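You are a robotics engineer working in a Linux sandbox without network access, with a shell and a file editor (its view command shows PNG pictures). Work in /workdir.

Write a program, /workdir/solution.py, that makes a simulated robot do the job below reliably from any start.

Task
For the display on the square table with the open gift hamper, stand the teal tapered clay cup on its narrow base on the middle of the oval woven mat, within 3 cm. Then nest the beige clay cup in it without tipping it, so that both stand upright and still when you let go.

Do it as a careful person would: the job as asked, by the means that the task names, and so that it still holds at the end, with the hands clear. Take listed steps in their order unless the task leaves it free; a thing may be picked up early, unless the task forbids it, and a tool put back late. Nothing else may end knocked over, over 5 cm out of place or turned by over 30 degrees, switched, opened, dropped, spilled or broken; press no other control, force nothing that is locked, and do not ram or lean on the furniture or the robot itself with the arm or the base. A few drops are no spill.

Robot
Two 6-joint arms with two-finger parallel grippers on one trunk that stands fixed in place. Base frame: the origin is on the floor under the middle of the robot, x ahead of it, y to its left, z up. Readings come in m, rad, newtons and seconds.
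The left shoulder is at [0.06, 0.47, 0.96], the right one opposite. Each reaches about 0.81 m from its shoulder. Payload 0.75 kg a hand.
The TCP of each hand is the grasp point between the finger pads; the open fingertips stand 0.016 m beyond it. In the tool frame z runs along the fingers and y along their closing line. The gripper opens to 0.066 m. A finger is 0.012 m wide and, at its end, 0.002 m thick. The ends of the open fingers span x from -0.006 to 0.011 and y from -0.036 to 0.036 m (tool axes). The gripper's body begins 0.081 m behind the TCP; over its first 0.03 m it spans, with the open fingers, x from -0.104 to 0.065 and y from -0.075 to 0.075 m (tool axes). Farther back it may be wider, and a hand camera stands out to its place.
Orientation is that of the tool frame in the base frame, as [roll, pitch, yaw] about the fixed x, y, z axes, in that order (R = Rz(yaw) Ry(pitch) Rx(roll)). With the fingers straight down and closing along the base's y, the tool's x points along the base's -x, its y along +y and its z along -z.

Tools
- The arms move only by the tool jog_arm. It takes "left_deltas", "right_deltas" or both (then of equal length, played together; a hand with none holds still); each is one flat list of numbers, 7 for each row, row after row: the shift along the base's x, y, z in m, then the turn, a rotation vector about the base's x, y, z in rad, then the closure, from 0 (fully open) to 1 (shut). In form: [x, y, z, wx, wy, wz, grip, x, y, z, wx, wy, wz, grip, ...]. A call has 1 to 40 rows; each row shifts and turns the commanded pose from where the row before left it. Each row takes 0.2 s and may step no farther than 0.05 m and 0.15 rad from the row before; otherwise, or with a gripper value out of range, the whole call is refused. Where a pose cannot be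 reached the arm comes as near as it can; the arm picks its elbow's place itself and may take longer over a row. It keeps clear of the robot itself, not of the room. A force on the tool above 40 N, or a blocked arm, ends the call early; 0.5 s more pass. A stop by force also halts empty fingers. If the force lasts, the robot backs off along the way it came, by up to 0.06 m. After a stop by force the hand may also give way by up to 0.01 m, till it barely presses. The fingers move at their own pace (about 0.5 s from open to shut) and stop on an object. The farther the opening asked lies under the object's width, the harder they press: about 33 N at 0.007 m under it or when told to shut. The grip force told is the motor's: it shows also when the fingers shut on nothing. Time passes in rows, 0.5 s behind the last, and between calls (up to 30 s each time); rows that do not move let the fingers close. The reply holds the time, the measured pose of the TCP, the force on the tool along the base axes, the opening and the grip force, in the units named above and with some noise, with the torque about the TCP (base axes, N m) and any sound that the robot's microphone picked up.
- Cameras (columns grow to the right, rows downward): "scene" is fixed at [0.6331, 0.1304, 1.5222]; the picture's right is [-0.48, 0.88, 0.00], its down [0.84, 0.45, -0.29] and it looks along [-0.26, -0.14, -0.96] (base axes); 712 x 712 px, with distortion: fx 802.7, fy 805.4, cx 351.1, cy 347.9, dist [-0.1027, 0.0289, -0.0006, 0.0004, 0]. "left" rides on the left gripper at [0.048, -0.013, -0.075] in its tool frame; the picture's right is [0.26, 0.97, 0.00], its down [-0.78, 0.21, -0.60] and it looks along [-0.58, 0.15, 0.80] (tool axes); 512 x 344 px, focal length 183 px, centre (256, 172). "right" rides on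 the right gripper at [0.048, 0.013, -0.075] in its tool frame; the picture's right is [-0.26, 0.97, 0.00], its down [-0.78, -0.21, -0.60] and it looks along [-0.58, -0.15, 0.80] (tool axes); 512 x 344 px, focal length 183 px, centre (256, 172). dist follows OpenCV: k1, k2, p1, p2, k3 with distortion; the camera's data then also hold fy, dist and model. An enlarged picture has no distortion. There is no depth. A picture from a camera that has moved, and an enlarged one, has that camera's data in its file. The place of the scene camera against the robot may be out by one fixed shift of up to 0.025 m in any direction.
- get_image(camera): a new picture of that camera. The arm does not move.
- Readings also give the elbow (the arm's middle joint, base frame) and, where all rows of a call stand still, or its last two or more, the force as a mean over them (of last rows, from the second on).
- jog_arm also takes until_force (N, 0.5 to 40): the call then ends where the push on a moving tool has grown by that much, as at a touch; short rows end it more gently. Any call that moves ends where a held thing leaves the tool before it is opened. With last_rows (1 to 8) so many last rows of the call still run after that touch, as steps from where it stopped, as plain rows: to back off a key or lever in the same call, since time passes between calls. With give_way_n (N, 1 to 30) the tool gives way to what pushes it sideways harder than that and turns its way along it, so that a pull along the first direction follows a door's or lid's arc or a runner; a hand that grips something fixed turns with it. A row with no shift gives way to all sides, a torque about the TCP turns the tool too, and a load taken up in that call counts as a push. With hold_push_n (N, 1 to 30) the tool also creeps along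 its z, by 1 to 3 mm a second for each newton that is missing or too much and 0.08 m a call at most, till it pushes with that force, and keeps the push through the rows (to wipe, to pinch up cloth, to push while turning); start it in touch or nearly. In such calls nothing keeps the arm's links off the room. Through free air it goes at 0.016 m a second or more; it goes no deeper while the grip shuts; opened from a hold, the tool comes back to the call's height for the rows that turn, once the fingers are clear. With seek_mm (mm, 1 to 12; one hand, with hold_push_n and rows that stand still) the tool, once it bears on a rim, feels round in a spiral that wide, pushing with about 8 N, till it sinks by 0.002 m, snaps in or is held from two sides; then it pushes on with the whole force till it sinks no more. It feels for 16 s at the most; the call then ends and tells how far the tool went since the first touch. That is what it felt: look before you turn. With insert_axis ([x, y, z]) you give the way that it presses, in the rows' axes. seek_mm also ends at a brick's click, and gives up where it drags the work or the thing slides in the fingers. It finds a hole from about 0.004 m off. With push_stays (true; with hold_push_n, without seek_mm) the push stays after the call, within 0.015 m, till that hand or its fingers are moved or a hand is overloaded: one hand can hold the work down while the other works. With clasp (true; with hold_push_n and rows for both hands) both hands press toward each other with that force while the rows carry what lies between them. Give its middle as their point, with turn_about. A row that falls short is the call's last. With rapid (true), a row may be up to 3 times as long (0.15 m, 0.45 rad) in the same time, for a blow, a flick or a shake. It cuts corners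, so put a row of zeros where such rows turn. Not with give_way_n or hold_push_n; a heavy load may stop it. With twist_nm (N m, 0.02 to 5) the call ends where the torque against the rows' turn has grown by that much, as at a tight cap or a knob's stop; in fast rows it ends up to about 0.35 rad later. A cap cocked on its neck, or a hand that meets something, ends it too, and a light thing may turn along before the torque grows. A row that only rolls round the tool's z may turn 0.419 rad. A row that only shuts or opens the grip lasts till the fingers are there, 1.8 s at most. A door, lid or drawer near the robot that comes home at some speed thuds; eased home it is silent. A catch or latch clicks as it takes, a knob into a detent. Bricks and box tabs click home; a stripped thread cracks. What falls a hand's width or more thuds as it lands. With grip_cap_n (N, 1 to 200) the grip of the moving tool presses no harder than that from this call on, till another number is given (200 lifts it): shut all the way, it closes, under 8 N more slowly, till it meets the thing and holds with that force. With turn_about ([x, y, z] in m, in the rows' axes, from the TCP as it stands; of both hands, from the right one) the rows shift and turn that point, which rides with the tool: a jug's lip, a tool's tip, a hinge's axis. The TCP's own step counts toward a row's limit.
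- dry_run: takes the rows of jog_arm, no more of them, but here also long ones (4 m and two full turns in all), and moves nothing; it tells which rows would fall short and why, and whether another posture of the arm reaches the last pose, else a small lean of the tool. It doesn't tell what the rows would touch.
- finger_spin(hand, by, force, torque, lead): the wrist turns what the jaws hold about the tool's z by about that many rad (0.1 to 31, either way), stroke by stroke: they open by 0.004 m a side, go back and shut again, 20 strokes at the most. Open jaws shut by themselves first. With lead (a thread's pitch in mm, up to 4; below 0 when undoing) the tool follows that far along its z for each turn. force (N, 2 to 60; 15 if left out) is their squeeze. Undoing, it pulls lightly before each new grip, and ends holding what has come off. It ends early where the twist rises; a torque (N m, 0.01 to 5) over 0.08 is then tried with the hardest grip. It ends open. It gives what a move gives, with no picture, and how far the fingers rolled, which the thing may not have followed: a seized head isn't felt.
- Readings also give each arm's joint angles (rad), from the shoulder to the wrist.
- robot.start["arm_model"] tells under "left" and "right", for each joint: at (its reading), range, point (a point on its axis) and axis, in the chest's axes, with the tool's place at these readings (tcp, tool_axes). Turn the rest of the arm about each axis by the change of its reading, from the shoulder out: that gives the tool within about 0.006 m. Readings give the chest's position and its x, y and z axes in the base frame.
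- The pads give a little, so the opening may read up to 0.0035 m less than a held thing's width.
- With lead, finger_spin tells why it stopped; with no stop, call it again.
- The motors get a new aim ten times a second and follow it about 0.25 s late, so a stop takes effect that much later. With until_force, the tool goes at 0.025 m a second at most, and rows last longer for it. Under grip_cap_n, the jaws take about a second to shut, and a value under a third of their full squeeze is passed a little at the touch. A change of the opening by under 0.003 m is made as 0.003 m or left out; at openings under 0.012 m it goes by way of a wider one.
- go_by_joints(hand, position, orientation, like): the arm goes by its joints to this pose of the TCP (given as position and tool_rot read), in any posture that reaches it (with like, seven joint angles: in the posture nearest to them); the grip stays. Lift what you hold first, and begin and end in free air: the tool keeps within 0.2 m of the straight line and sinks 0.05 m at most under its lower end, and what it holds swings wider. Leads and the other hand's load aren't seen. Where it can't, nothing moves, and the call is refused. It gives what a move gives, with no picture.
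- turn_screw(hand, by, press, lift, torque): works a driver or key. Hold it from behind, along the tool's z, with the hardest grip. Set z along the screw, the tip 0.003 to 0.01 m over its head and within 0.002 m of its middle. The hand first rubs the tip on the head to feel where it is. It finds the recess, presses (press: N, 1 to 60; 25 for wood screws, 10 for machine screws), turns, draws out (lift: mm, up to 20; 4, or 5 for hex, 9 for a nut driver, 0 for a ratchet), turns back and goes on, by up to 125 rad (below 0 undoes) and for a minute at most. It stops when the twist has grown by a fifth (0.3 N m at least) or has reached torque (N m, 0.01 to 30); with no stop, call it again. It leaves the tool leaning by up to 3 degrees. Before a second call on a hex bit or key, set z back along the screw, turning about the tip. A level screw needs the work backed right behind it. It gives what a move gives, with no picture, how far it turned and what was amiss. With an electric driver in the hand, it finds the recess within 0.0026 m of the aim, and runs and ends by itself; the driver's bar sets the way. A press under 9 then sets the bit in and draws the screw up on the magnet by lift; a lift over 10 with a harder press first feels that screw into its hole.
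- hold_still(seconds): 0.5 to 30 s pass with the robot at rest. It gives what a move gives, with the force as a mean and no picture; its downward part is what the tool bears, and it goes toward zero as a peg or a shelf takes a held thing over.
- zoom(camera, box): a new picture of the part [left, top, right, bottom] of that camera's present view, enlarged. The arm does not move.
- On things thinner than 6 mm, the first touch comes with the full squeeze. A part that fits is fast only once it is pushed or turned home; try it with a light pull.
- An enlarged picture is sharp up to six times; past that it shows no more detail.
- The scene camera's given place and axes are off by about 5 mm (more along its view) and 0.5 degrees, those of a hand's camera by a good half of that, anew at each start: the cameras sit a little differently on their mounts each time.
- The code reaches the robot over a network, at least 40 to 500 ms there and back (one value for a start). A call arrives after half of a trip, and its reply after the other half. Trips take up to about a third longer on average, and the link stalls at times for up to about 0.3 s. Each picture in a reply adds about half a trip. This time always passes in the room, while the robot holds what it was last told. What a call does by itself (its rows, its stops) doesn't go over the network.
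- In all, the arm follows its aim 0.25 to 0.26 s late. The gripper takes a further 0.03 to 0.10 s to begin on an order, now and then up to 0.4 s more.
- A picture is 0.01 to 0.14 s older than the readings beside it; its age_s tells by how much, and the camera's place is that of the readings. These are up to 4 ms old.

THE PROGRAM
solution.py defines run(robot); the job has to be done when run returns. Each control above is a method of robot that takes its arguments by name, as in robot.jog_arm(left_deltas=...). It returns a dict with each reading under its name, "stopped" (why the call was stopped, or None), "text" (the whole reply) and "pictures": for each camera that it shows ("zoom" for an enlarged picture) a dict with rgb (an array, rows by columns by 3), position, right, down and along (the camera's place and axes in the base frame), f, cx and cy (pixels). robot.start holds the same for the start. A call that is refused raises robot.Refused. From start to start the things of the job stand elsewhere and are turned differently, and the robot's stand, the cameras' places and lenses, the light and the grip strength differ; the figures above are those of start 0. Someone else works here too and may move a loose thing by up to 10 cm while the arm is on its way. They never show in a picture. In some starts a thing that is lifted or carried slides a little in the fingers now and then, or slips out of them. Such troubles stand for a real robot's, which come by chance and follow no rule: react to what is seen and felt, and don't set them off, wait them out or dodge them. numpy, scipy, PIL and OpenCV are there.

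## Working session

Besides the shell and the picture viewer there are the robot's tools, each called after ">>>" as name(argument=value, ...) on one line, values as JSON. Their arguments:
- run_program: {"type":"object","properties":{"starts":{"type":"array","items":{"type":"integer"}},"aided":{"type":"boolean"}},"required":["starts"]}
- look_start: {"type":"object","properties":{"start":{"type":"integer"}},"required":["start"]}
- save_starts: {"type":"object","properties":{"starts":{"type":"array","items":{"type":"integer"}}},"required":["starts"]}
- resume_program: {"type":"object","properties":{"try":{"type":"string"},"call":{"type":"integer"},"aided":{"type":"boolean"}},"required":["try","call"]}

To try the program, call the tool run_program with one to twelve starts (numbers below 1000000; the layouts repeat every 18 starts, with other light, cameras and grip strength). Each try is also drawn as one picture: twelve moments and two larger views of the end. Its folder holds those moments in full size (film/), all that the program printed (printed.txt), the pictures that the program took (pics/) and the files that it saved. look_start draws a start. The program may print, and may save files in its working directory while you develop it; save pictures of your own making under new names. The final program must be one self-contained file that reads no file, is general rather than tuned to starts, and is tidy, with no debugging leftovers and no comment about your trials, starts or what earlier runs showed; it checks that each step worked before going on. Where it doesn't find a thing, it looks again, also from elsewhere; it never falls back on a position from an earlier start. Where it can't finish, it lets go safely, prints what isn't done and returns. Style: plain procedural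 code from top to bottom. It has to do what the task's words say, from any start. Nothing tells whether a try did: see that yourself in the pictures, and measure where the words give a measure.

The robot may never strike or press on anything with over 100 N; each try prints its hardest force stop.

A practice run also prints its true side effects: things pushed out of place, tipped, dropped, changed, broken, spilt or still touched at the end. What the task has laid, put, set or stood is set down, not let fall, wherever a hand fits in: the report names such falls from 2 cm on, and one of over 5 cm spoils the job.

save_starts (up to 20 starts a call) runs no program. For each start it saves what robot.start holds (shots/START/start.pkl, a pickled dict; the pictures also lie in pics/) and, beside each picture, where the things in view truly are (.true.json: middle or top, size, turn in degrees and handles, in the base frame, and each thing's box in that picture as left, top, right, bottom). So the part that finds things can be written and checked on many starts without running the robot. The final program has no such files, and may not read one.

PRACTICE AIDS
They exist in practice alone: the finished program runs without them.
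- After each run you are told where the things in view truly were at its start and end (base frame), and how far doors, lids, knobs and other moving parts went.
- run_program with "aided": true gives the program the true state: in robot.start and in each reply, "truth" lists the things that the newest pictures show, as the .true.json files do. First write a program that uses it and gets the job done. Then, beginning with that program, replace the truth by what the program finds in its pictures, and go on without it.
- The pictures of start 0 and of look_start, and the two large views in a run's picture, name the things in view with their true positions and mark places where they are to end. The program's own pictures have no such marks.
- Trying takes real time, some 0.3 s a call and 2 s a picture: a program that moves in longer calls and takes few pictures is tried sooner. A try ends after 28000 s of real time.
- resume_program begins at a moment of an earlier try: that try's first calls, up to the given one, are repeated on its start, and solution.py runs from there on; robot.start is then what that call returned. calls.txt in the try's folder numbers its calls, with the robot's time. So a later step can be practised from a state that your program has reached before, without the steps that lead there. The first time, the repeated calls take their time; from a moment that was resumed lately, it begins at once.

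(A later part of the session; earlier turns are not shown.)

```bash
cd /workdir; wc -l src/*.py; cat src/a_head.py; cat src/b_see.py
```

```text
  142 src/a_head.py
  389 src/b_see.py
  183 src/c_plan.py
   67 src/d_move.py
  384 src/e_job.py
 1165 total
"""Stand the teal clay cup on the middle of the woven mat, then nest the beige cup in it."""
import cv2
import numpy as np
from scipy.ndimage import map_coordinates
from scipy.spatial.transform import Rotation

HANDS = ("left", "right")
UP = np.array([0.0, 0.0, 1.0])

# Sizes of the furniture and the things, in m.
TABLE_TOP = 0.62
TABLE_REACH = 0.42  # no part of the table lies farther from the hamper
MAT_HALF = (0.154, 0.088)
MAT_THICK = 0.006
CUP_HEIGHT = 0.081
RIM_RADIUS = 0.0387
WALL_RADIUS = 0.034
WALL_LEAN = np.radians(5)
CUP_MOUTH = (0.0365, 0.0)  # each ring: radius, height from the top
CUP_LIP = (RIM_RADIUS, -0.0012)
CUP_WALL = ((0.0206, -0.081), (0.0328, -0.0415), (0.0365, -0.008))
CUP_FLOOR = (0.0185, -0.077)
SEAT_RISE = 0.035  # of one rim over the other, fully nested
LEDGE_RISE = 0.044  # where the cups, not being quite round, catch on each other
FREEING_TURN = np.radians(18)  # that takes a caught cup to where it slides in
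HOLDER_RADIUS = 0.045
STICK_HEIGHT = 0.168
STICK_SWAY = 0.022
CARTON_HALF = (0.0275, 0.013, 0.1175)
HAMPER_HALF = (0.145, 0.1, 0.0525)

# Upright bodies to keep clear of: x and y on their thing, half sizes, rounding, height over the table.
COLUMNS = {
    "hamper": ((0, 0, 0.145, 0.1, 0, 0.105), (0, 0, 0.135, 0.09, 0, 0.15),
               (0, 0.0325, 0.135, 0.0675, 0, 0.21), (0, 0.0925, 0.148, 0.0425, 0, 0.285)),
    "carton": ((0, 0, *CARTON_HALF[:2], 0, 2 * CARTON_HALF[2]),),
    "holder": ((0, 0, 0, 0, HOLDER_RADIUS, 0.036), (0, 0, 0, 0, STICK_SWAY, STICK_HEIGHT)),
}
ROBOT_PLATE = (0, 0, 0, 0.17, 0.6, 0, 0.83)  # x, y, turn, half sizes, rounding, top

# The hand as balls in the tool's axes: x, y, z, radius. A finger's y counts from its pad.
FINGER_BALLS = ((0.002, 0.002, 0.011, 0.007), (0.002, 0.007, -0.01, 0.012),
                (0.002, 0.013, -0.03, 0.015), (0.001, 0.017, -0.055, 0.019))
BODY_BALLS = ([(x, y, -0.085, 0.018) for x in (-0.015, 0.007) for y in np.linspace(-0.06, 0.06, 6)]
              + [(x, 0, -0.107, 0.031) for x in (-0.088, -0.07)]
              + [(0.052, y, -0.08, 0.017) for y in (-0.012, 0.012)]
              + [(0, 0, z, 0.042) for z in (-0.12, -0.16, -0.2)])
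FOREARM_RADIUS = 0.045
FULL_OPENING = 0.066

# Choices for the motions, in m and rad.
OPENING = 0.044
LOOSE = 0.03
GRIP_DEPTH = 0.012
TIP_ROOM = 0.028  # of wall under the grasp point that the fingertips need
HOVER = 0.09
LIFT = 0.028
OVER_RIM = 0.106  # of the beige rim over the teal one, to pass clear of it
RELEASE_RISE = 0.047
TOUCH = 5.0  # N
FRICTION = 6.0  # N, the least that the joints are taken to show on the way down
FORBIDDEN = 100
TRAVEL_HEIGHT = 1.15  # of the wrist
PARK = (1.31, 0.28, 1.2)  # the arm's inward turn, the wrist's distance from the shoulder and its bend
LOOKOUTS = ((0.95, 0.42, 1.4), (0.65, 0.51, 1.75))

# How far a cup may be from a guess: along x, y and z in m, in tilt about x and y in rad.
DOUBTS = {
    "mapping": (0.015, 0.015, 0.035, 0.04, 0.04),
    "standing": (0.015, 0.015, 0.009, 0.015, 0.015),
    "under": (0.009, 0.009, 0.004, 0.012, 0.012),
    "nested": (0.02, 0.02, 0.012, 0.1, 0.1),
    "held": (0.004, 0.002, 0.008, 0.035, 0.06),  # y is the closing line
    "slid": (0.01, 0.005, 0.014, 0.1, 0.25),
}

# A finger's sections in the tool's axes: z, span in x, span outward from the pad.
FINGER_SECTIONS = ((0.017, (-0.006, 0.011), (-0.001, 0.004)), (-0.03, (-0.012, 0.016), (-0.001, 0.027)),
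                   (-0.06, (-0.016, 0.019), (-0.001, 0.035)))

# Middle and spread of each colour in log(red / green) and log(green / blue).
COLOURS = {
    "teal": ((-0.70, 0.02), (0.42, 0.22)),
    "beige": ((0.22, 0.40), (0.12, 0.16)),
    "white": ((0.03, 0.13), (0.11, 0.11)),
    "green": ((-0.17, 0.45), (0.19, 0.24)),
    "red": ((0.82, 0.52), (0.20, 0.22)),
    "woven": ((0.46, 0.52), (0.20, 0.24)),
    "olive": ((0.19, 0.64), (0.10, 0.17)),
    "ochre": ((0.45, 1.25), (0.30, 0.45)),
}


# ---------------------------------------------------------------- geometry

def unit(v):
    return v / np.maximum(np.linalg.norm(v, axis=-1, keepdims=True), 1e-9)


def turned(vector):
    """Rotation matrices of rotation vectors."""
    vector = np.asarray(vector, float)
    return Rotation.from_rotvec(vector.reshape(-1, 3)).as_matrix().reshape(vector.shape + (3,))


def turn_between(a, b):
    """Rotation vector that takes the axes a to the axes b."""
    return Rotation.from_matrix(b @ a.T).as_rotvec()


def righting(axis):
    """Rotation vector that makes a nearly upright axis vertical."""
    across = np.cross(axis, UP)
    return unit(across) * np.arctan2(np.linalg.norm(across), axis[2])


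def ring(radius, height, count):
    angle = np.linspace(0, 2 * np.pi, count, endpoint=False)
    return np.c_[radius * np.cos(angle), radius * np.sin(angle), np.full(count, height)]


def lattice(*axes):
    return np.stack(np.meshgrid(*axes, indexing="ij"), -1).reshape(-1, len(axes))


def level_distance(a, b):
    return np.linalg.norm((a - b)[..., :2], axis=-1)


def climb(score, start, spread, rounds=10, count=160):
    """Best parameters near start, by cross-entropy search; score takes many rows at once."""
    rng = np.random.default_rng(0)
    mean, cover = np.zeros(len(start)), np.eye(len(start))
    for _ in range(rounds):
        tries = rng.multivariate_normal(mean, cover, count)
        best = tries[np.argsort(-score(start + tries * spread))[:count // 8]]
        cover = 0.35 * cover + 0.65 * (best - mean).T @ (best - mean) / len(best)
        mean = best.mean(0)
    found = start + mean * spread
    return found, score(found[None])[0]


# ---------------------------------------------------------------- pictures

def project(view, points):
    rel = points - view["position"]
    depth = np.maximum(rel @ view["along"], 1e-3)
    x, y = rel @ view["right"] / depth, rel @ view["down"] / depth
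    if view.get("dist") is not None:
        k1, k2, p1, p2, k3 = view["dist"]
        r = x * x + y * y
        gain = 1 + r * (k1 + r * (k2 + r * k3))
        x, y = (x * gain + 2 * p1 * x * y + p2 * (r + 2 * x * x),
                y * gain + 2 * p2 * x * y + p1 * (r + 2 * y * y))
    pixels = np.stack([view["cx"] + view["f"] * x, view["cy"] + view.get("fy", view["f"]) * y], -1)
    return np.clip(pixels - 0.5, -9000, 9000)


def rays(view, pixels):
    lens = np.array([[view["f"], 0, view["cx"]], [0, view.get("fy", view["f"]), view["cy"]], [0, 0, 1.0]])
    flat = cv2.undistortPoints(np.array(pixels, float).reshape(-1, 1, 2) + 0.5, lens, view.get("dist"))[:, 0]
    return flat[:, :1] * view["right"] + flat[:, 1:] * view["down"] + view["along"]


def on_plane(view, pixels, height):
    """Points at a height that the pixels look at."""
    ways = rays(view, pixels)
    return view["position"] + ways * (height - view["position"][2]) / np.minimum(ways[:, 2:], -1e-3)


def sample(field, pixels):
    return map_coordinates(field, [pixels[..., 1], pixels[..., 0]], order=1)


def blurred(field, sigma):
    return cv2.GaussianBlur(field.astype(np.float32), (0, 0), sigma)


def hide(view, points):
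    """Leave out the part of a picture that the convex body of these points covers."""
    hull = cv2.convexHull(project(view, points).round().astype(np.int32))
    cv2.fillConvexPoly(view["free"], hull, 0.0)
    cv2.polylines(view["free"], [hull], True, 0.0, 5)


def prepare(picture):
    """A picture with its colour ratios, its edges at two scales and a mask of what may be used."""
    view = dict(picture)
    rgb = np.asarray(picture["rgb"], np.float32)
    soft = blurred(rgb, 1.0) + 4
    view["ratios"] = np.log(soft[..., :2] / soft[..., 1:])
    view["bright"] = soft.mean(2)
    view["free"] = np.ones(rgb.shape[:2], np.float32)
    view["edges"] = []
    for sigma in (2.0, 0.9):
        lifted = blurred(np.sqrt(rgb / 255), sigma)
        gx, gy = np.gradient(lifted, axis=1), np.gradient(lifted, axis=0)
        size = np.sqrt((gx * gx + gy * gy).sum(2)) + 1e-6
        scale = size * (np.sqrt(blurred(size * size, 3 * sigma)) + 0.012 / sigma)
        view["edges"].append(((gy * gy - gx * gx).sum(2) / scale, -2 * (gx * gy).sum(2) / scale))
    return view


def likeness(view, colour):
    """Per pixel, from 0 to 1, how well it matches a colour."""
    middle, spread = COLOURS[colour]
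    off = (((view["ratios"] - middle) / spread) ** 2).sum(2)
    return view["free"] / (1 + off ** 3)


def edge_match(view, scale, starts, ends):
    """How strongly the picture shows an edge along each short line in space."""
    a, b = project(view, starts), project(view, ends)
    middle, (dx, dy) = (a + b) / 2, np.moveaxis(unit(b - a), -1, 0)
    even, odd = view["edges"][scale]
    match = sample(even, middle) * (dx * dx - dy * dy) + sample(odd, middle) * 2 * dx * dy
    return match * sample(view["free"], middle)


# ---------------------------------------------------------------- cups in pictures
# A cup is a dict: "rim" is the middle of its top, "axis" points from its base to there,
# and "shown" is how far down its wall can be seen.

def upright(rim, shown=CUP_HEIGHT):
    return {"rim": np.array(rim, float), "axis": UP, "shown": shown}


def cup_points(cup, local):
    return cup["rim"] + local @ turned(righting(cup["axis"]))


def cup_body(cup, count=24):
    return cup_points(cup, np.vstack([ring(*section, count) for section in CUP_WALL + (CUP_LIP, CUP_MOUTH)]))


def cup_lines(view, cup):
    """The lines of a cup that a camera sees, from the middle of its rim: starts, ends and weights."""
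    eye = (view["position"] - cup["rim"]) @ turned(righting(cup["axis"])).T

    def through(points, radius, height):
        crossing = points + (eye - points) * (height - points[:, 2:]) / (eye[2] - points[:, 2:])
        return np.linalg.norm(crossing[:, :2], axis=1) < radius

    mouth, lip, floor = ring(*CUP_MOUTH, 56), ring(*CUP_LIP, 56), ring(*CUP_FLOOR, 24)
    parts = [(loop[seen], np.roll(loop, -1, 0)[seen], weight) for loop, seen, weight in (
        (mouth, np.ones(56, bool), 1.0), (lip, ~through(lip, CUP_MOUTH[0] + 0.0005, 0), 1.0),
        (floor, through(floor, CUP_MOUTH[0] - 0.002, 0), 0.5))]
    body = np.vstack([ring(*section, 36) for section in CUP_WALL])
    hull = body[cv2.convexHull(project(view, cup_points(cup, body)).astype(np.float32), returnPoints=False)[:, 0]]
    for a, b in zip(hull, np.roll(hull, -1, 0)):
        steps = np.linspace(a, b, 2 + int(np.linalg.norm(b - a) / 0.005))
        middles = (steps[1:] + steps[:-1]) / 2
        seen = ~through(middles, RIM_RADIUS + 0.001, CUP_LIP[1]) & (middles[:, 2] > -cup["shown"] - 0.001)
        parts.append((steps[:-1][seen], steps[1:][seen], 1.0))
    starts, ends = (cup_points(cup, np.vstack([part[k] for part in parts])) - cup["rim"] for k in (0, 1))
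    weights = np.concatenate([np.full(len(a), weight) for a, _, weight in parts])
    return starts, ends, weights / weights.sum()


def fit_cup(view, tint, guess, doubt, heading, start):
    """Fit a cup's lines to a picture, from a start for its rim.

    doubt tells how far off the guess may be: along axes turned by the heading, and in tilt about the level two.
    """
    axes = turned(heading * UP).T
    found = np.r_[axes @ (start - guess["rim"]), 0, 0]

    def posed(x):
        return dict(guess, rim=guess["rim"] + x[:3] @ axes, axis=turned(x[3:] @ axes[:2]) @ guess["axis"])

    for scale, spread in ((0, [0.004, 0.004, 0.005, 0.07, 0.07]), (1, [0.001, 0.001, 0.002, 0.03, 0.03])):
        starts, ends, weights = cup_lines(view, posed(found))

        def score(x):
            turn = turned((found[3:] - x[:, 3:]) @ axes[:2])
            a, b = (guess["rim"] + x[:, None, :3] @ axes + points @ turn for points in (starts, ends))
            stray = (x / doubt) ** 2
            return edge_match(view, scale, a, b) @ weights - 0.008 * (stray + stray ** 2).sum(1)

        found, value = climb(score, found, np.minimum(doubt, spread), rounds=12, count=200)
    cup = dict(posed(found), value=value)
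    mouth, lip, inside = (cup_points(cup, ring(*section, 56)) for section in (CUP_MOUTH, CUP_LIP, (0.034, 0)))
    cup["seen"] = sample(view["free"], project(view, mouth)).mean()
    edges = np.maximum(*[edge_match(view, 1, loop, np.roll(loop, -1, 0)) for loop in (mouth, lip)])
    cup["sharp"] = edges.mean() / max(cup["seen"], 0.01)
    spots = project(view, np.vstack([(mouth + lip) / 2, inside]))
    cup["tint"] = sample(tint, spots).sum() / max(sample(view["free"], spots).sum(), 1)
    return cup


def convincing(cup):
    return cup["seen"] > 0.25 and cup["sharp"] > 0.7 and cup["tint"] > 0.15


def round_places(view, tint, radius, places, count):
    """Those of the places, a few apart, that look most like the middle of a tinted, level circle."""
    edge = ring(radius, 0, 28)
    inside = np.vstack([ring(radius * 0.93, 0, 14), ring(radius * 0.75, 0, 10)])
    colour = sample(tint, project(view, places[:, None] + inside)).mean(1)
    keep = np.argsort(-colour)[:6000]
    places = places[keep]
    match = edge_match(view, 0, places[:, None] + edge, places[:, None] + np.roll(edge, -1, 0)).mean(1)
    value = np.maximum(match, 0) * (0.15 + colour[keep])
    best = []
    for _ in range(count):
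        k = np.argmax(value)
        best.append((places[k], value[k]))
        value = np.where(np.linalg.norm(places - places[k], axis=1) < 0.009, -1, value)
    return best


def spot_cup(view, colour, guess, state, heading=0.0):
    """Search a picture for a cup near a guess. None where it isn't there."""
    tint, doubt = likeness(view, colour), np.array(DOUBTS[state])
    steps = lattice(*[np.linspace(-1.5 * d, 1.5 * d, 1 + 2 * int(1.5 * d / step)) for d, step in zip(doubt, (0.002, 0.002, 0.005))])
    places = round_places(view, tint, RIM_RADIUS - 0.001, guess["rim"] + steps @ turned(heading * UP).T, 3)
    fits = [fit_cup(view, tint, guess, doubt, heading, start) for start in [guess["rim"]] + [place for place, _ in places]]
    return max(filter(convincing, fits), key=lambda cup: cup["value"], default=None)


def nest_rise(view, inner):
    """How far the inner cup's rim stands over the teal lip round it, seen from the side. None where that lip doesn't show."""
    eye = view["position"] - inner["rim"]
    angles = np.arctan2(eye[1], eye[0]) + np.linspace(-1.3, 1.3, 41)
    arc = np.c_[np.cos(angles), np.sin(angles), np.zeros(len(angles))]
    rises = np.arange(0.026, 0.066, 0.0005)
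    mouth = inner["rim"] - rises[:, None, None] * inner["axis"] + CUP_MOUTH[0] * arc
    teal = np.clip((0.1 - view["ratios"][..., 0]) / 0.4, 0, 1) * view["free"]
    under, over = (sample(teal, project(view, mouth + height * UP)).mean(1) for height in (-0.0015, 0.0015))
    return rises[np.argmax(under - over)] if np.max(under - over) > 0.25 else None


# ---------------------------------------------------------------- the display in the scene picture
# The other things are [x, y, turn] on the table.

def placed(pose, points):
    pose = np.asarray(pose)
    foot = np.stack([pose[..., 0], pose[..., 1], np.full(pose.shape[:-1], TABLE_TOP)], -1)
    return foot[..., None, :] + points @ np.swapaxes(turned(pose[..., 2:] * UP), -1, -2)


def table_places(view, height, step, hamper=None):
    """Places at a height all over a picture or, given the hamper, on the table round it."""
    rows, columns = view["free"].shape
    corners = on_plane(view, lattice([0, columns], [0, rows]), height)
    low, high = np.maximum(corners.min(0), -1.0), np.minimum(corners.max(0), 1.0)
    places = lattice(np.arange(low[0], high[0], step), np.arange(low[1], high[1], step), [height])
    return places if hamper is None else places[level_distance(places, hamper) < TABLE_REACH]


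def fit_thing(view, field, groups, places, turns, outline=None):
    """Pose at which weighted groups of points gather most of a field and an outline lies on edges."""
    if not len(places):
        return None, 0.0
    points = np.vstack([group for group, _ in groups])
    weights = np.concatenate([np.full(len(group), weight / len(group)) for group, weight in groups])
    pixel = (view["position"][2] - TABLE_TOP) / view["f"]
    coarse, fine = blurred(field, 0.005 / pixel), blurred(field, 0.002 / pixel)
    poses = np.vstack([np.c_[places[:, :2], np.full(len(places), turn)] for turn in turns])

    def score(x, source, scale):
        value = sample(source, project(view, placed(x, points))) @ weights
        if outline is None:
            return value
        line = placed(x, outline)
        return value + 0.5 * edge_match(view, scale, line[:, :-1], line[:, 1:]).mean(1)

    value = np.concatenate([score(part, coarse, 0) for part in np.array_split(poses, 1 + len(poses) // 1000)])
    fits = []
    for _ in range(6):
        k = np.argmax(value)
        pose, _ = climb(lambda x: score(x, coarse, 0), poses[k], np.array([0.008, 0.008, 0.12]), 5, 100)
        fits.append(climb(lambda x: score(x, fine, 1), pose, np.array([0.002, 0.002, 0.02]), 5, 100))
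        value[(level_distance(poses, poses[k]) < 0.025) & (np.cos(poses[:, 2] - poses[k, 2]) > 0.9)] = -9
    return max(fits, key=lambda fit: fit[1])


def frame_line(half_x, half_y, height, count):
    """Points along a level rectangle, from its back left corner by way of the front."""
    corners = np.array([[-1, 1, 1], [-1, -1, 1], [1, -1, 1], [1, 1, 1], [-1, 1, 1]]) * [half_x, half_y, height]
    return np.vstack([np.linspace(a, b, count, endpoint=False) for a, b in zip(corners, corners[1:])] + [corners[:1]])


def hamper_lid():
    lid = lattice(np.linspace(-0.13, 0.13, 6), [0.0], np.linspace(0.13, 0.28, 4))
    lid[:, 1] = 0.05 + 0.23 * lid[:, 2]
    return lid


def find_hamper(view, _):
    """The red box by its rim, its opening and the lid that leans at its back, away from the robot."""
    red = likeness(view, "red")
    solid = cv2.morphologyEx((red > 0.5).astype(np.uint8), cv2.MORPH_OPEN, np.ones((5, 5)))
    count, _, stats, middles = cv2.connectedComponentsWithStats(solid)
    if count < 2:
        return None
    x, y, z = HAMPER_HALF
    near = on_plane(view, middles[1 + np.argmax(stats[1:, cv2.CC_STAT_AREA])], TABLE_TOP + 3 * z)[0]
    places = table_places(view, TABLE_TOP, 0.012)
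    rim = frame_line(x - 0.003, y - 0.003, 2 * z, 12)[4:33]
    opening = lattice(np.linspace(-0.11, 0.11, 6), [-0.082, -0.07, -0.04], [2 * z])
    before = lattice(np.linspace(-0.11, 0.11, 6), [-y - 0.015, -y - 0.04], [0.0])
    pose, value = fit_thing(view, cv2.dilate(red, np.ones((3, 3))),
                            ((rim, 1.0), (opening, -0.8), (before, -0.8), (hamper_lid(), 0.4)),
                            places[level_distance(places, near) < 0.2],
                            np.arctan2(-near[0], near[1]) + np.linspace(-1, 1, 21), rim)
    return pose if value > 0.6 else None


def find_mat(view, hamper):
    shade = np.log(view["bright"])
    weave = np.clip(blurred(np.abs(shade - blurred(shade, 2.5)), 3) / 0.03 - 0.5, 0, 1)
    woven = likeness(view, "woven")
    field = woven * (1.5 * weave - 0.5) - np.maximum(likeness(view, "olive"), likeness(view, "ochre")) * (1 - woven)
    oval = ring(1, 1, 40) * [*MAT_HALF, MAT_THICK]
    outward = unit(oval / np.square([*MAT_HALF, np.inf]))
    middle = np.vstack([oval[::2] * [0.3, 0.3, 1], oval[::2] * [0.65, 0.65, 1]])
    places = table_places(view, TABLE_TOP, 0.012, hamper)
    pose, value = fit_thing(view, field, ((middle, 0.3), (oval - 0.004 * outward, 0.35), (oval + 0.004 * outward, -0.35)),
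                            places[sample(blurred(field, 25), project(view, places)) > 0],
                            np.arange(0, np.pi, np.pi / 16))
    return pose if value > 0.35 else None


def find_carton(view, hamper):
    """The tall green incense box that stands on the table."""
    green = likeness(view, "green")
    x, y, z = CARTON_HALF
    top, body = (lattice(np.linspace(-x, x, 4) * 0.8, [-0.6 * y, 0.6 * y], heights)
                 for heights in ([2 * z], np.linspace(0.01, 1.7 * z, 6)))
    places = table_places(view, TABLE_TOP + 2 * z, 0.005, hamper)
    pose, value = fit_thing(view, green, ((top, 0.6), (body, 0.4)), places[sample(green, project(view, places)) > 0.5],
                            np.arange(0, np.pi, np.pi / 10), frame_line(x, y, 2 * z, 5))
    return pose if value > 0.8 else None


def find_holder(view, hamper):
    """The white dish that holds the incense stick."""
    tint = likeness(view, "white") * np.clip(view["bright"] / 60 - 1, 0, 1)
    (place, value), = round_places(view, tint, HOLDER_RADIUS, table_places(view, TABLE_TOP + 0.015, 0.003, hamper), 1)
    return np.r_[place[:2], 0.0] if value > 0.3 else None


def hide_hamper(view, hamper):
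    x, y, z = HAMPER_HALF
    hide(view, placed(hamper, np.vstack([lattice([-x, x], [-y, y], [0, 2 * z]), hamper_lid()])))


# ---------------------------------------------------------------- where a hand truly is
# The readings are off by some degrees and up to a few cm from the scene camera's map. The straight
# lines of the room give the hand camera's turn, and the outlines of the mapped things its place.

def hide_fingers(view, position, axes, opening):
    for side in (-1, 1):
        corners = np.vstack([lattice(x, side * (opening / 2 + np.array(y)), [z]) for z, x, y in FINGER_SECTIONS])
        hide(view, position + corners @ axes.T)
    view["free"][-36:] = 0
    view["free"][[0, -1]] = view["free"][:, [0, -1]] = 0


def straight_lines(view):
    """Of each straight edge: the normal of its plane through the camera, its way in that plane, its length."""
    grey = (16 * np.sqrt(np.asarray(view["rgb"], np.float32)).mean(2)).clip(0, 255).astype(np.uint8)
    found = cv2.createLineSegmentDetector().detect(grey)[0]
    ends = np.zeros((0, 2, 2)) if found is None else found.reshape(-1, 2, 2)
    length = np.linalg.norm(ends[:, 1] - ends[:, 0], axis=1)
    keep = (length > 12) & (sample(view["free"], np.linspace(ends[:, 0], ends[:, 1], 5)).mean(0) > 0.7)
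    first, last = (rays(view, np.vstack([ends[keep, k], [0, 0]]))[:-1] for k in (0, 1))
    normal = unit(np.cross(first, last))
    return normal, np.cross(normal, unit(first + last)), length[keep]


def line_support(lines, directions, width):
    """How much of the straight edges runs along one of some directions in space."""
    normal, way, length = lines
    off = np.arctan2(abs(directions @ normal.T), abs(directions @ way.T)).min(-2)
    return (np.sqrt(length) / (1 + (off / (width * (0.004 + 0.35 / length))) ** 2) ** 2).sum(-1)


def find_room_turn(view, mat):
    """The direction of the table's edges and the walls, which the mat lies along."""
    turns = mat[2] + np.arange(-0.15, 0.15, 0.003)
    sides = np.swapaxes(turned(turns[:, None] * UP), 1, 2)[:, :2]
    return turns[np.argmax(line_support(straight_lines(view), sides, 2.0) * (1 - 20 * (turns - mat[2]) ** 2))]


def find_turn_error(view, turns, doubt):
    """The rotation vector that puts a camera right, by the vertical lines and those along the turns."""
    lines = straight_lines(view)
    directions = np.vstack([UP] + [turned(turn * UP).T[:2] for turn in turns])

    def score(x, width):
        return line_support(lines, directions @ turned(x), width) - ((x / doubt) ** 2).sum(1)

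    tries = lattice(*[np.linspace(-2 * doubt, 2 * doubt, 17)] * 3)
    value = np.concatenate([score(part, 1.5) for part in np.array_split(tries, 8)])
    return climb(lambda x: score(x, 1.0), tries[np.argmax(value)], np.full(3, 0.01), 8, 80)


def box_lines(view, pose, half):
    """Points along those edges of a box on the table that face a camera."""
    eye = (view["position"] - placed(pose, UP[None] * half[2])[0]) @ turned(pose[2] * UP)
    lines = []
    for axis in range(3):
        for signs in lattice([-1, 1], [-1, 1]):
            corner = np.insert(signs, axis, 0) * half
            if np.any(np.delete(eye / np.where(corner, corner, 1), axis) > 1):
                reach = np.eye(3)[axis] * half[axis]
                line = np.linspace(corner - reach, corner + reach, 2 + int(2 * half[axis] / 0.012))
                lines.append(placed(pose, line + UP * half[2]))
    return lines


def find_place_error(view, things, cups, doubt):
    """The shift that puts a camera right, by the outlines of the mapped things."""
    loops = [cup_points(cup, ring(RIM_RADIUS, 0, 24)) for cup in cups]
    for name, loop in (("holder", ring(HOLDER_RADIUS, 0.015, 24)), ("mat", ring(1, 1, 56) * [*MAT_HALF, MAT_THICK])):
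        loops += [placed(things[name], loop)] if name in things else []
    lines = [np.vstack([loop, loop[:1]]) for loop in loops]
    for name, half in (("hamper", HAMPER_HALF), ("carton", CARTON_HALF)):
        lines += box_lines(view, things[name], np.array(half)) if name in things else []
    starts, ends = np.vstack([line[:-1] for line in lines]), np.vstack([line[1:] for line in lines])
    ahead = (starts - view["position"]) @ view["along"] > 0.04
    starts, ends = starts[ahead], ends[ahead]

    def score(x):
        return edge_match(view, 0, starts - x[:, None], ends - x[:, None]).sum(1) - ((x / doubt) ** 2).sum(1)

    tries = lattice(*[np.arange(-2 * d, 2 * d + 1e-6, step) for d, step in zip(doubt, (0.004, 0.004, 0.006))])
    value = np.concatenate([score(part) for part in np.array_split(tries, 1 + len(tries) // 500)])
    return climb(score, tries[np.argmax(value)], np.full(3, 0.002), 5, 80)
```

```bash
cd /workdir; cat src/c_plan.py; cat src/d_move.py
```

```text
# ---------------------------------------------------------------- reach and room
# A stance is where the wrist is (heading and distance from the shoulder, height) and its three joint angles.

def read_pose(reading, hand):
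    return np.array(reading[hand + "_position"]), Rotation.from_euler("xyz", reading[hand + "_tool_rot"]).as_matrix()


def describe_arm(start, hand):
    """An arm's sizes and its camera's mount; shift and skew take its readings to the map."""
    model = start["arm_model"][hand]
    shoulder, elbow, wrist = np.array(model["point"])[[1, 3, 5]]
    upper, fore, palm = np.linalg.norm([elbow - shoulder, wrist - elbow, model["tcp"] - wrist], axis=1)
    position, axes = read_pose(start, hand)
    camera = start["pictures"][hand]
    mount = np.array([camera["position"] - position, camera["right"], camera["down"], camera["along"]]) @ axes
    return {"shoulder": shoulder + start["chest position"], "upper": upper, "fore": fore, "palm": palm,
            "mount": mount, "shift": np.zeros(3), "skew": np.eye(3), "closure": 0.0, "doubt": 0.025}


def forearm(arm, stance):
    """The wrist's place, the forearm's axes (z along it) and the upper arm's rise."""
    heading, out, height = stance[..., 0], stance[..., 1], stance[..., 2] - arm["shoulder"][2]
    span, slope = np.hypot(out, height), np.arctan2(height, out)
    rise, drop = (np.arccos(np.clip((a * a + span * span - b * b) / (2 * a * span), -1, 1))
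                  for a, b in ((arm["upper"], arm["fore"]), (arm["fore"], arm["upper"])))
    axes = turned(heading[..., None] * UP) @ turned((np.pi / 2 + drop - slope)[..., None] * [0, 1, 0])
    reach = np.stack([out * np.cos(heading), out * np.sin(heading), height], -1)
    return arm["shoulder"] + arm["shift"] + reach, axes, slope + rise


def stance_of(arm, position, axes):
    axes = arm["skew"].T @ axes
    wrist = position - arm["shift"] - arm["palm"] * axes[..., 2]
    x, y, _ = np.moveaxis(wrist - arm["shoulder"], -1, 0)
    place = np.stack([np.arctan2(y, x), np.hypot(x, y), wrist[..., 2]], -1)
    m = np.swapaxes(forearm(arm, place)[1], -1, -2) @ axes
    return np.concatenate([place, np.stack([np.arctan2(m[..., 1, 2], m[..., 0, 2]), np.arccos(m[..., 2, 2].clip(-1, 1)),
                                            np.arctan2(m[..., 2, 1], -m[..., 2, 0])], -1)], -1)


def pose_of(arm, stance):
    wrist, axes, _ = forearm(arm, stance)
    axes = axes @ turned(stance[..., 3:4] * UP) @ turned(stance[..., 4:5] * [0, 1, 0]) @ turned(stance[..., 5:] * UP)
    return wrist + arm["palm"] * axes[..., 2], arm["skew"] @ axes


def overhead(arm, position, axes):
    """The pose at travel height from which the hand comes down to a pose."""
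    stance = stance_of(arm, position, axes)
    stance[..., 1], stance[..., 2] = stance[..., 1].clip(0.28, 0.52), TRAVEL_HEIGHT
    return forearm(arm, stance)[0] + arm["palm"] * axes[..., 2] @ arm["skew"]


def ease(arm, position, axes):
    """How far poses are, in rad, from the joints' limits, a stretched arm and a straight wrist."""
    stance = stance_of(arm, position, axes)
    _, out, height, roll, pitch, spin = np.moveaxis(stance, -1, 0)
    slack = arm["upper"] + arm["fore"] - np.hypot(out, height - arm["shoulder"][2])
    return np.min([forearm(arm, stance)[2] - 0.16, 5 * (slack - 0.012), 4 * (out - 0.14), 2.9 - abs(roll),
                   2.9 - abs(spin), pitch - 0.25, 2.15 - pitch], 0)


def obstacles(job, without):
    """Columns round all that stands on the table, but for cups at the given places, and round the robot's plate."""
    columns = [ROBOT_PLATE]
    for name, parts in COLUMNS.items():
        if name in job["things"]:
            pose = job["things"][name]
            for x, y, *sizes, top in parts:
                columns.append((*placed(pose, np.array([[x, y, 0]]))[0, :2], pose[2], *sizes, TABLE_TOP + top))
    for cup in job["cups"].values():
        if level_distance(cup["rim"], np.array(without)).min() > 0.03:
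            columns.append((*cup["rim"][:2], 0, 0, 0, RIM_RADIUS, cup["rim"][2]))
    return np.array(columns)


def room(columns, middles, radii):
    """The least gap between a group of balls and the columns."""
    x, y, turn, half_x, half_y, rounding, top = columns.T
    dx, dy = middles[..., :1] - x, middles[..., 1:2] - y
    along = abs(dx * np.cos(turn) + dy * np.sin(turn)) - half_x
    across = abs(dy * np.cos(turn) - dx * np.sin(turn)) - half_y
    beside = np.hypot(along.clip(0), across.clip(0)) + np.maximum(along, across).clip(max=0) - rounding
    over = middles[..., 2:] - top
    gap = np.hypot(beside.clip(0), over.clip(0)) + np.maximum(beside, over).clip(max=0)
    return (gap.min(-1) - radii).min(-1)


def hand_room(columns, arm, position, axes, opening):
    fingers = np.array(FINGER_BALLS) + [0, opening / 2, 0, 0]
    balls = np.vstack([fingers, fingers * [1, -1, 1, 1], BODY_BALLS])
    middles = position[..., None, :] + balls[:, :3] @ np.swapaxes(axes, -1, -2)
    wrist, along, _ = forearm(arm, stance_of(arm, position, axes))
    sleeve = wrist[..., None, :] - np.linspace(0.05, 0.25, 5)[:, None] * along[..., None, :, 2]
    return np.minimum(room(columns, middles, balls[:, 3]), room(columns, sleeve, FOREARM_RADIUS))


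def cup_room(columns, rim):
    """The gap beside and under an upright cup."""
    return room(columns, rim[..., None, :] + cup_body(upright(np.zeros(3)), 16), 0.0)


def strain(gap, leeway):
    """A cost that rises as room and reach run out; from FORBIDDEN on, the motion is not to be made."""
    return (3 * (1 - gap / 0.035).clip(0) ** 2 + 8 * (1 - gap / 0.015).clip(0) ** 2 + 3 * (1 - leeway / 0.3).clip(0) ** 2
            + FORBIDDEN * ((gap < 0.003) | (leeway < 0)))


# ---------------------------------------------------------------- plans
# A cup is wider than the gripper, so it is taken by its wall. A grip is the side of the hand that
# the cup is on, the hand's tilt about its closing line, and its heading.

def pinch(rim, side, tilt, heading):
    side, tilt, heading = (np.asarray(value, float)[..., None] for value in (side, tilt, heading))
    level = turned(heading * UP)
    axes = level @ turned(side * [WALL_LEAN, 0, 0]) @ turned((np.pi - tilt) * [0, 1, 0])
    return rim - side * WALL_RADIUS * level[..., 1] - GRIP_DEPTH * UP, axes


def pinch_on(cup, grip):
    """The pose of a grip on a cup as it leans, shallower where little of its wall shows."""
    position, axes = pinch(max(GRIP_DEPTH + TIP_ROOM - cup["shown"], 0) * UP, *grip)
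    return cup_points(cup, position), turned(-righting(cup["axis"])) @ axes


def visit_cost(columns, arm, position, axes):
    """Cost of coming down to poses from travel height with open fingers."""
    hover = position + HOVER * UP
    line = np.concatenate([np.linspace(position, hover, 4), np.linspace(hover, overhead(arm, hover, axes), 6)[1:]])
    axes = np.broadcast_to(axes, line.shape + (3,))
    return strain(hand_room(columns, arm, line, axes, OPENING).min(0), ease(arm, line, axes).min(0))


def carry_way(start, end, lift, bow):
    """Places of a cup's rim from over its start to the end, bowed to one side."""
    first, last = start + lift * UP, end + max(start[2] + lift - end[2], 0) * UP
    middle = np.r_[(first + last)[:2] / 2, last[2]] + bow * np.cross(UP, end - start)
    return np.vstack([np.linspace(first, middle, 5), np.linspace(middle, last, 5)[1:]])


def plan_move(job, colour, end, over, turn):
    """The cheapest way to take a cup, carry its rim to some way over the end and set it down there.

    Given a turn, the cup stays where it is and is turned by that much, either way.
    A grip near to how a hand now is comes cheaper.
    """
    start = job["cups"][colour]["rim"]
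    columns, others = obstacles(job, [start]), obstacles(job, [start, end])
    stays = turn is not None
    least = CUP_HEIGHT - SEAT_RISE if start[2] > TABLE_TOP + CUP_HEIGHT + 0.025 and not stays else 0
    ways = [(carry_way(start, end + over * UP, least + lift, bow), 12 * lift + 2 * abs(bow))
            for lift in (LIFT, 0.06, 0.1, 0.18) for bow in (0, -0.1, 0.1, -0.2, 0.2)]
    ways = [(way, cost + 6 * (1 - cup_room(others, way[1:-1]).min() / 0.02).clip(0) ** 2) for way, cost in ways]
    ways = sorted(ways, key=lambda way: way[1])[:1 if stays else 4]
    headings = np.radians(np.arange(-180, 180, 6))
    grips = lattice([-1, 1], np.radians(np.arange(-21, 45, 7)), headings)
    side, tilt, _ = grips[::len(headings)].T
    turns = (headings[None] - headings[:, None] + np.pi) % (2 * np.pi) - np.pi
    turn_cost = FORBIDDEN * ~np.isclose(abs(turns), turn) if stays else 0.4 * turns ** 2
    options = []
    for hand, arm in job["arms"].items():
        take, leave = (visit_cost(obstacles(job, [start, rim]), arm, *pinch(rim, *grips.T)).reshape(-1, len(headings))
                       for rim in (start, end))
        if job["working"]:
            change = np.linalg.norm(pinch(start, *grips.T)[1] - hand_pose(job, hand)[1], axis=(1, 2))
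            take += 0.2 * (change.reshape(take.shape) + (change.reshape(take.shape) > 0.2)) if hand == job["working"] else 1.0
        liking = 4 * (tilt - 0.2) ** 2 + 0.15 * (side * arm["mount"][0, 1] > 0)
        cost = liking[:, None, None] + take[:, :, None] + leave[:, None, :] + turn_cost
        k, a, b = np.unravel_index(np.argsort(cost, None)[:150], cost.shape)
        if cost.min() >= FORBIDDEN:
            continue
        for way, way_cost in ways:
            for lateness in (0.6, 1, 2):
                along = headings[a, None] + turns[a, b, None] * np.linspace(0, 1, len(way)) ** lateness
                poses = pinch(way, side[k, None], tilt[k, None], along)
                total = cost[k, a, b] + way_cost + strain(hand_room(columns, arm, *poses, 0.0).min(1), ease(arm, *poses).min(1))
                total += FORBIDDEN * (abs(np.diff(stance_of(arm, *poses)[..., 3:], axis=1)).max((1, 2)) > 0.7)
                n = np.argmin(total)
                options.append({"cost": total[n], "hand": hand, "grip": (side[k[n]], tilt[k[n]], headings[a[n]]),
                                "way": way, "axes": poses[1][n]})
    return min((option for option in options if option["cost"] < FORBIDDEN), key=lambda option: option["cost"], default=None)


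# ---------------------------------------------------------------- motions

def hand_pose(job, hand):
    position, axes = read_pose(job["reading"], hand)
    return position + job["arms"][hand]["shift"], job["arms"][hand]["skew"] @ axes


def jog(job, hand, poses, pace):
    """Lead the hand through poses, from where it is read to be. False where it was stopped."""
    position, axes = hand_pose(job, hand)
    rows = []
    for goal, goal_axes in poses:
        shift, turn = goal - position, turn_between(axes, goal_axes)
        count = 1 + int(max(np.linalg.norm(shift) / pace, np.linalg.norm(turn) / min(5 * pace, 0.14)))
        rows += [[*shift / count, *turn / count, job["arms"][hand]["closure"]]] * count
        position, axes = goal, goal_axes
    for k in range(0, len(rows), 40):
        job["reading"] = job["robot"].jog_arm(**{hand + "_deltas": np.ravel(rows[k:k + 40]).tolist()})
        if job["reading"]["stopped"]:
            return False
    return True


def settle(job, hand, position, axes, near=0.002, pace=0.012, push=18):
    """Go straight to a pose, then make up for what the soft joints fall short by.

    A hand that ends a little low is left so, as it would first take up slack and then jump up.
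    It goes no lower once it meets the given push.
    """
    for _ in range(4):
        now, now_axes = hand_pose(job, hand)
        miss = position - now
        miss[2] *= not 0 < miss[2] < 0.007
        if np.linalg.norm(miss) + 0.05 * np.linalg.norm(turn_between(now_axes, axes)) < near:
            break
        blocked = miss[2] < 0 and job["reading"][hand + "_contact_force"][2] > push
        if blocked or not jog(job, hand, [(now + miss, axes)], pace):
            return False
    return np.linalg.norm(hand_pose(job, hand)[0] - position) < 0.02


def set_fingers(job, hand, opening):
    job["arms"][hand]["closure"] = 1 - opening / FULL_OPENING
    job["reading"] = job["robot"].jog_arm(**{hand + "_deltas": [0, 0, 0, 0, 0, 0, job["arms"][hand]["closure"]] * 2})


def travel(job, hand, position, axes):
    """Rise to travel height, swing over with the wrist bent, and come down to a pose."""
    arm = job["arms"][hand]
    here, here_axes = hand_pose(job, hand)
    clear = here + UP * np.clip(TABLE_TOP + CUP_HEIGHT + HOVER - here[2], 0, HOVER)
    stances = [stance_of(arm, overhead(arm, p, a), a) for p, a in ((clear, here_axes), (position, axes))]
    steps = 2 + int(np.max(abs(stances[1] - stances[0]) / [0.085, 0.04, 0.04, 0.12, 0.12, 0.12]))
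    swing = list(zip(*pose_of(arm, np.linspace(*stances, steps))))
    return jog(job, hand, [(clear, here_axes)] + swing + [(position, axes)], 0.04)


def high_pose(arm, inward, out, bend):
    return pose_of(arm, np.array([-np.sign(arm["shoulder"][1]) * inward, out, TRAVEL_HEIGHT + 0.03, 0, bend, 0]))


def park(job, hand):
    """Fold an arm in front of the chest, out of the scene camera's view of the table."""
    position, axes = high_pose(job["arms"][hand], *PARK)
    return np.linalg.norm(hand_pose(job, hand)[0] - position) < 0.04 or travel(job, hand, position, axes)
```

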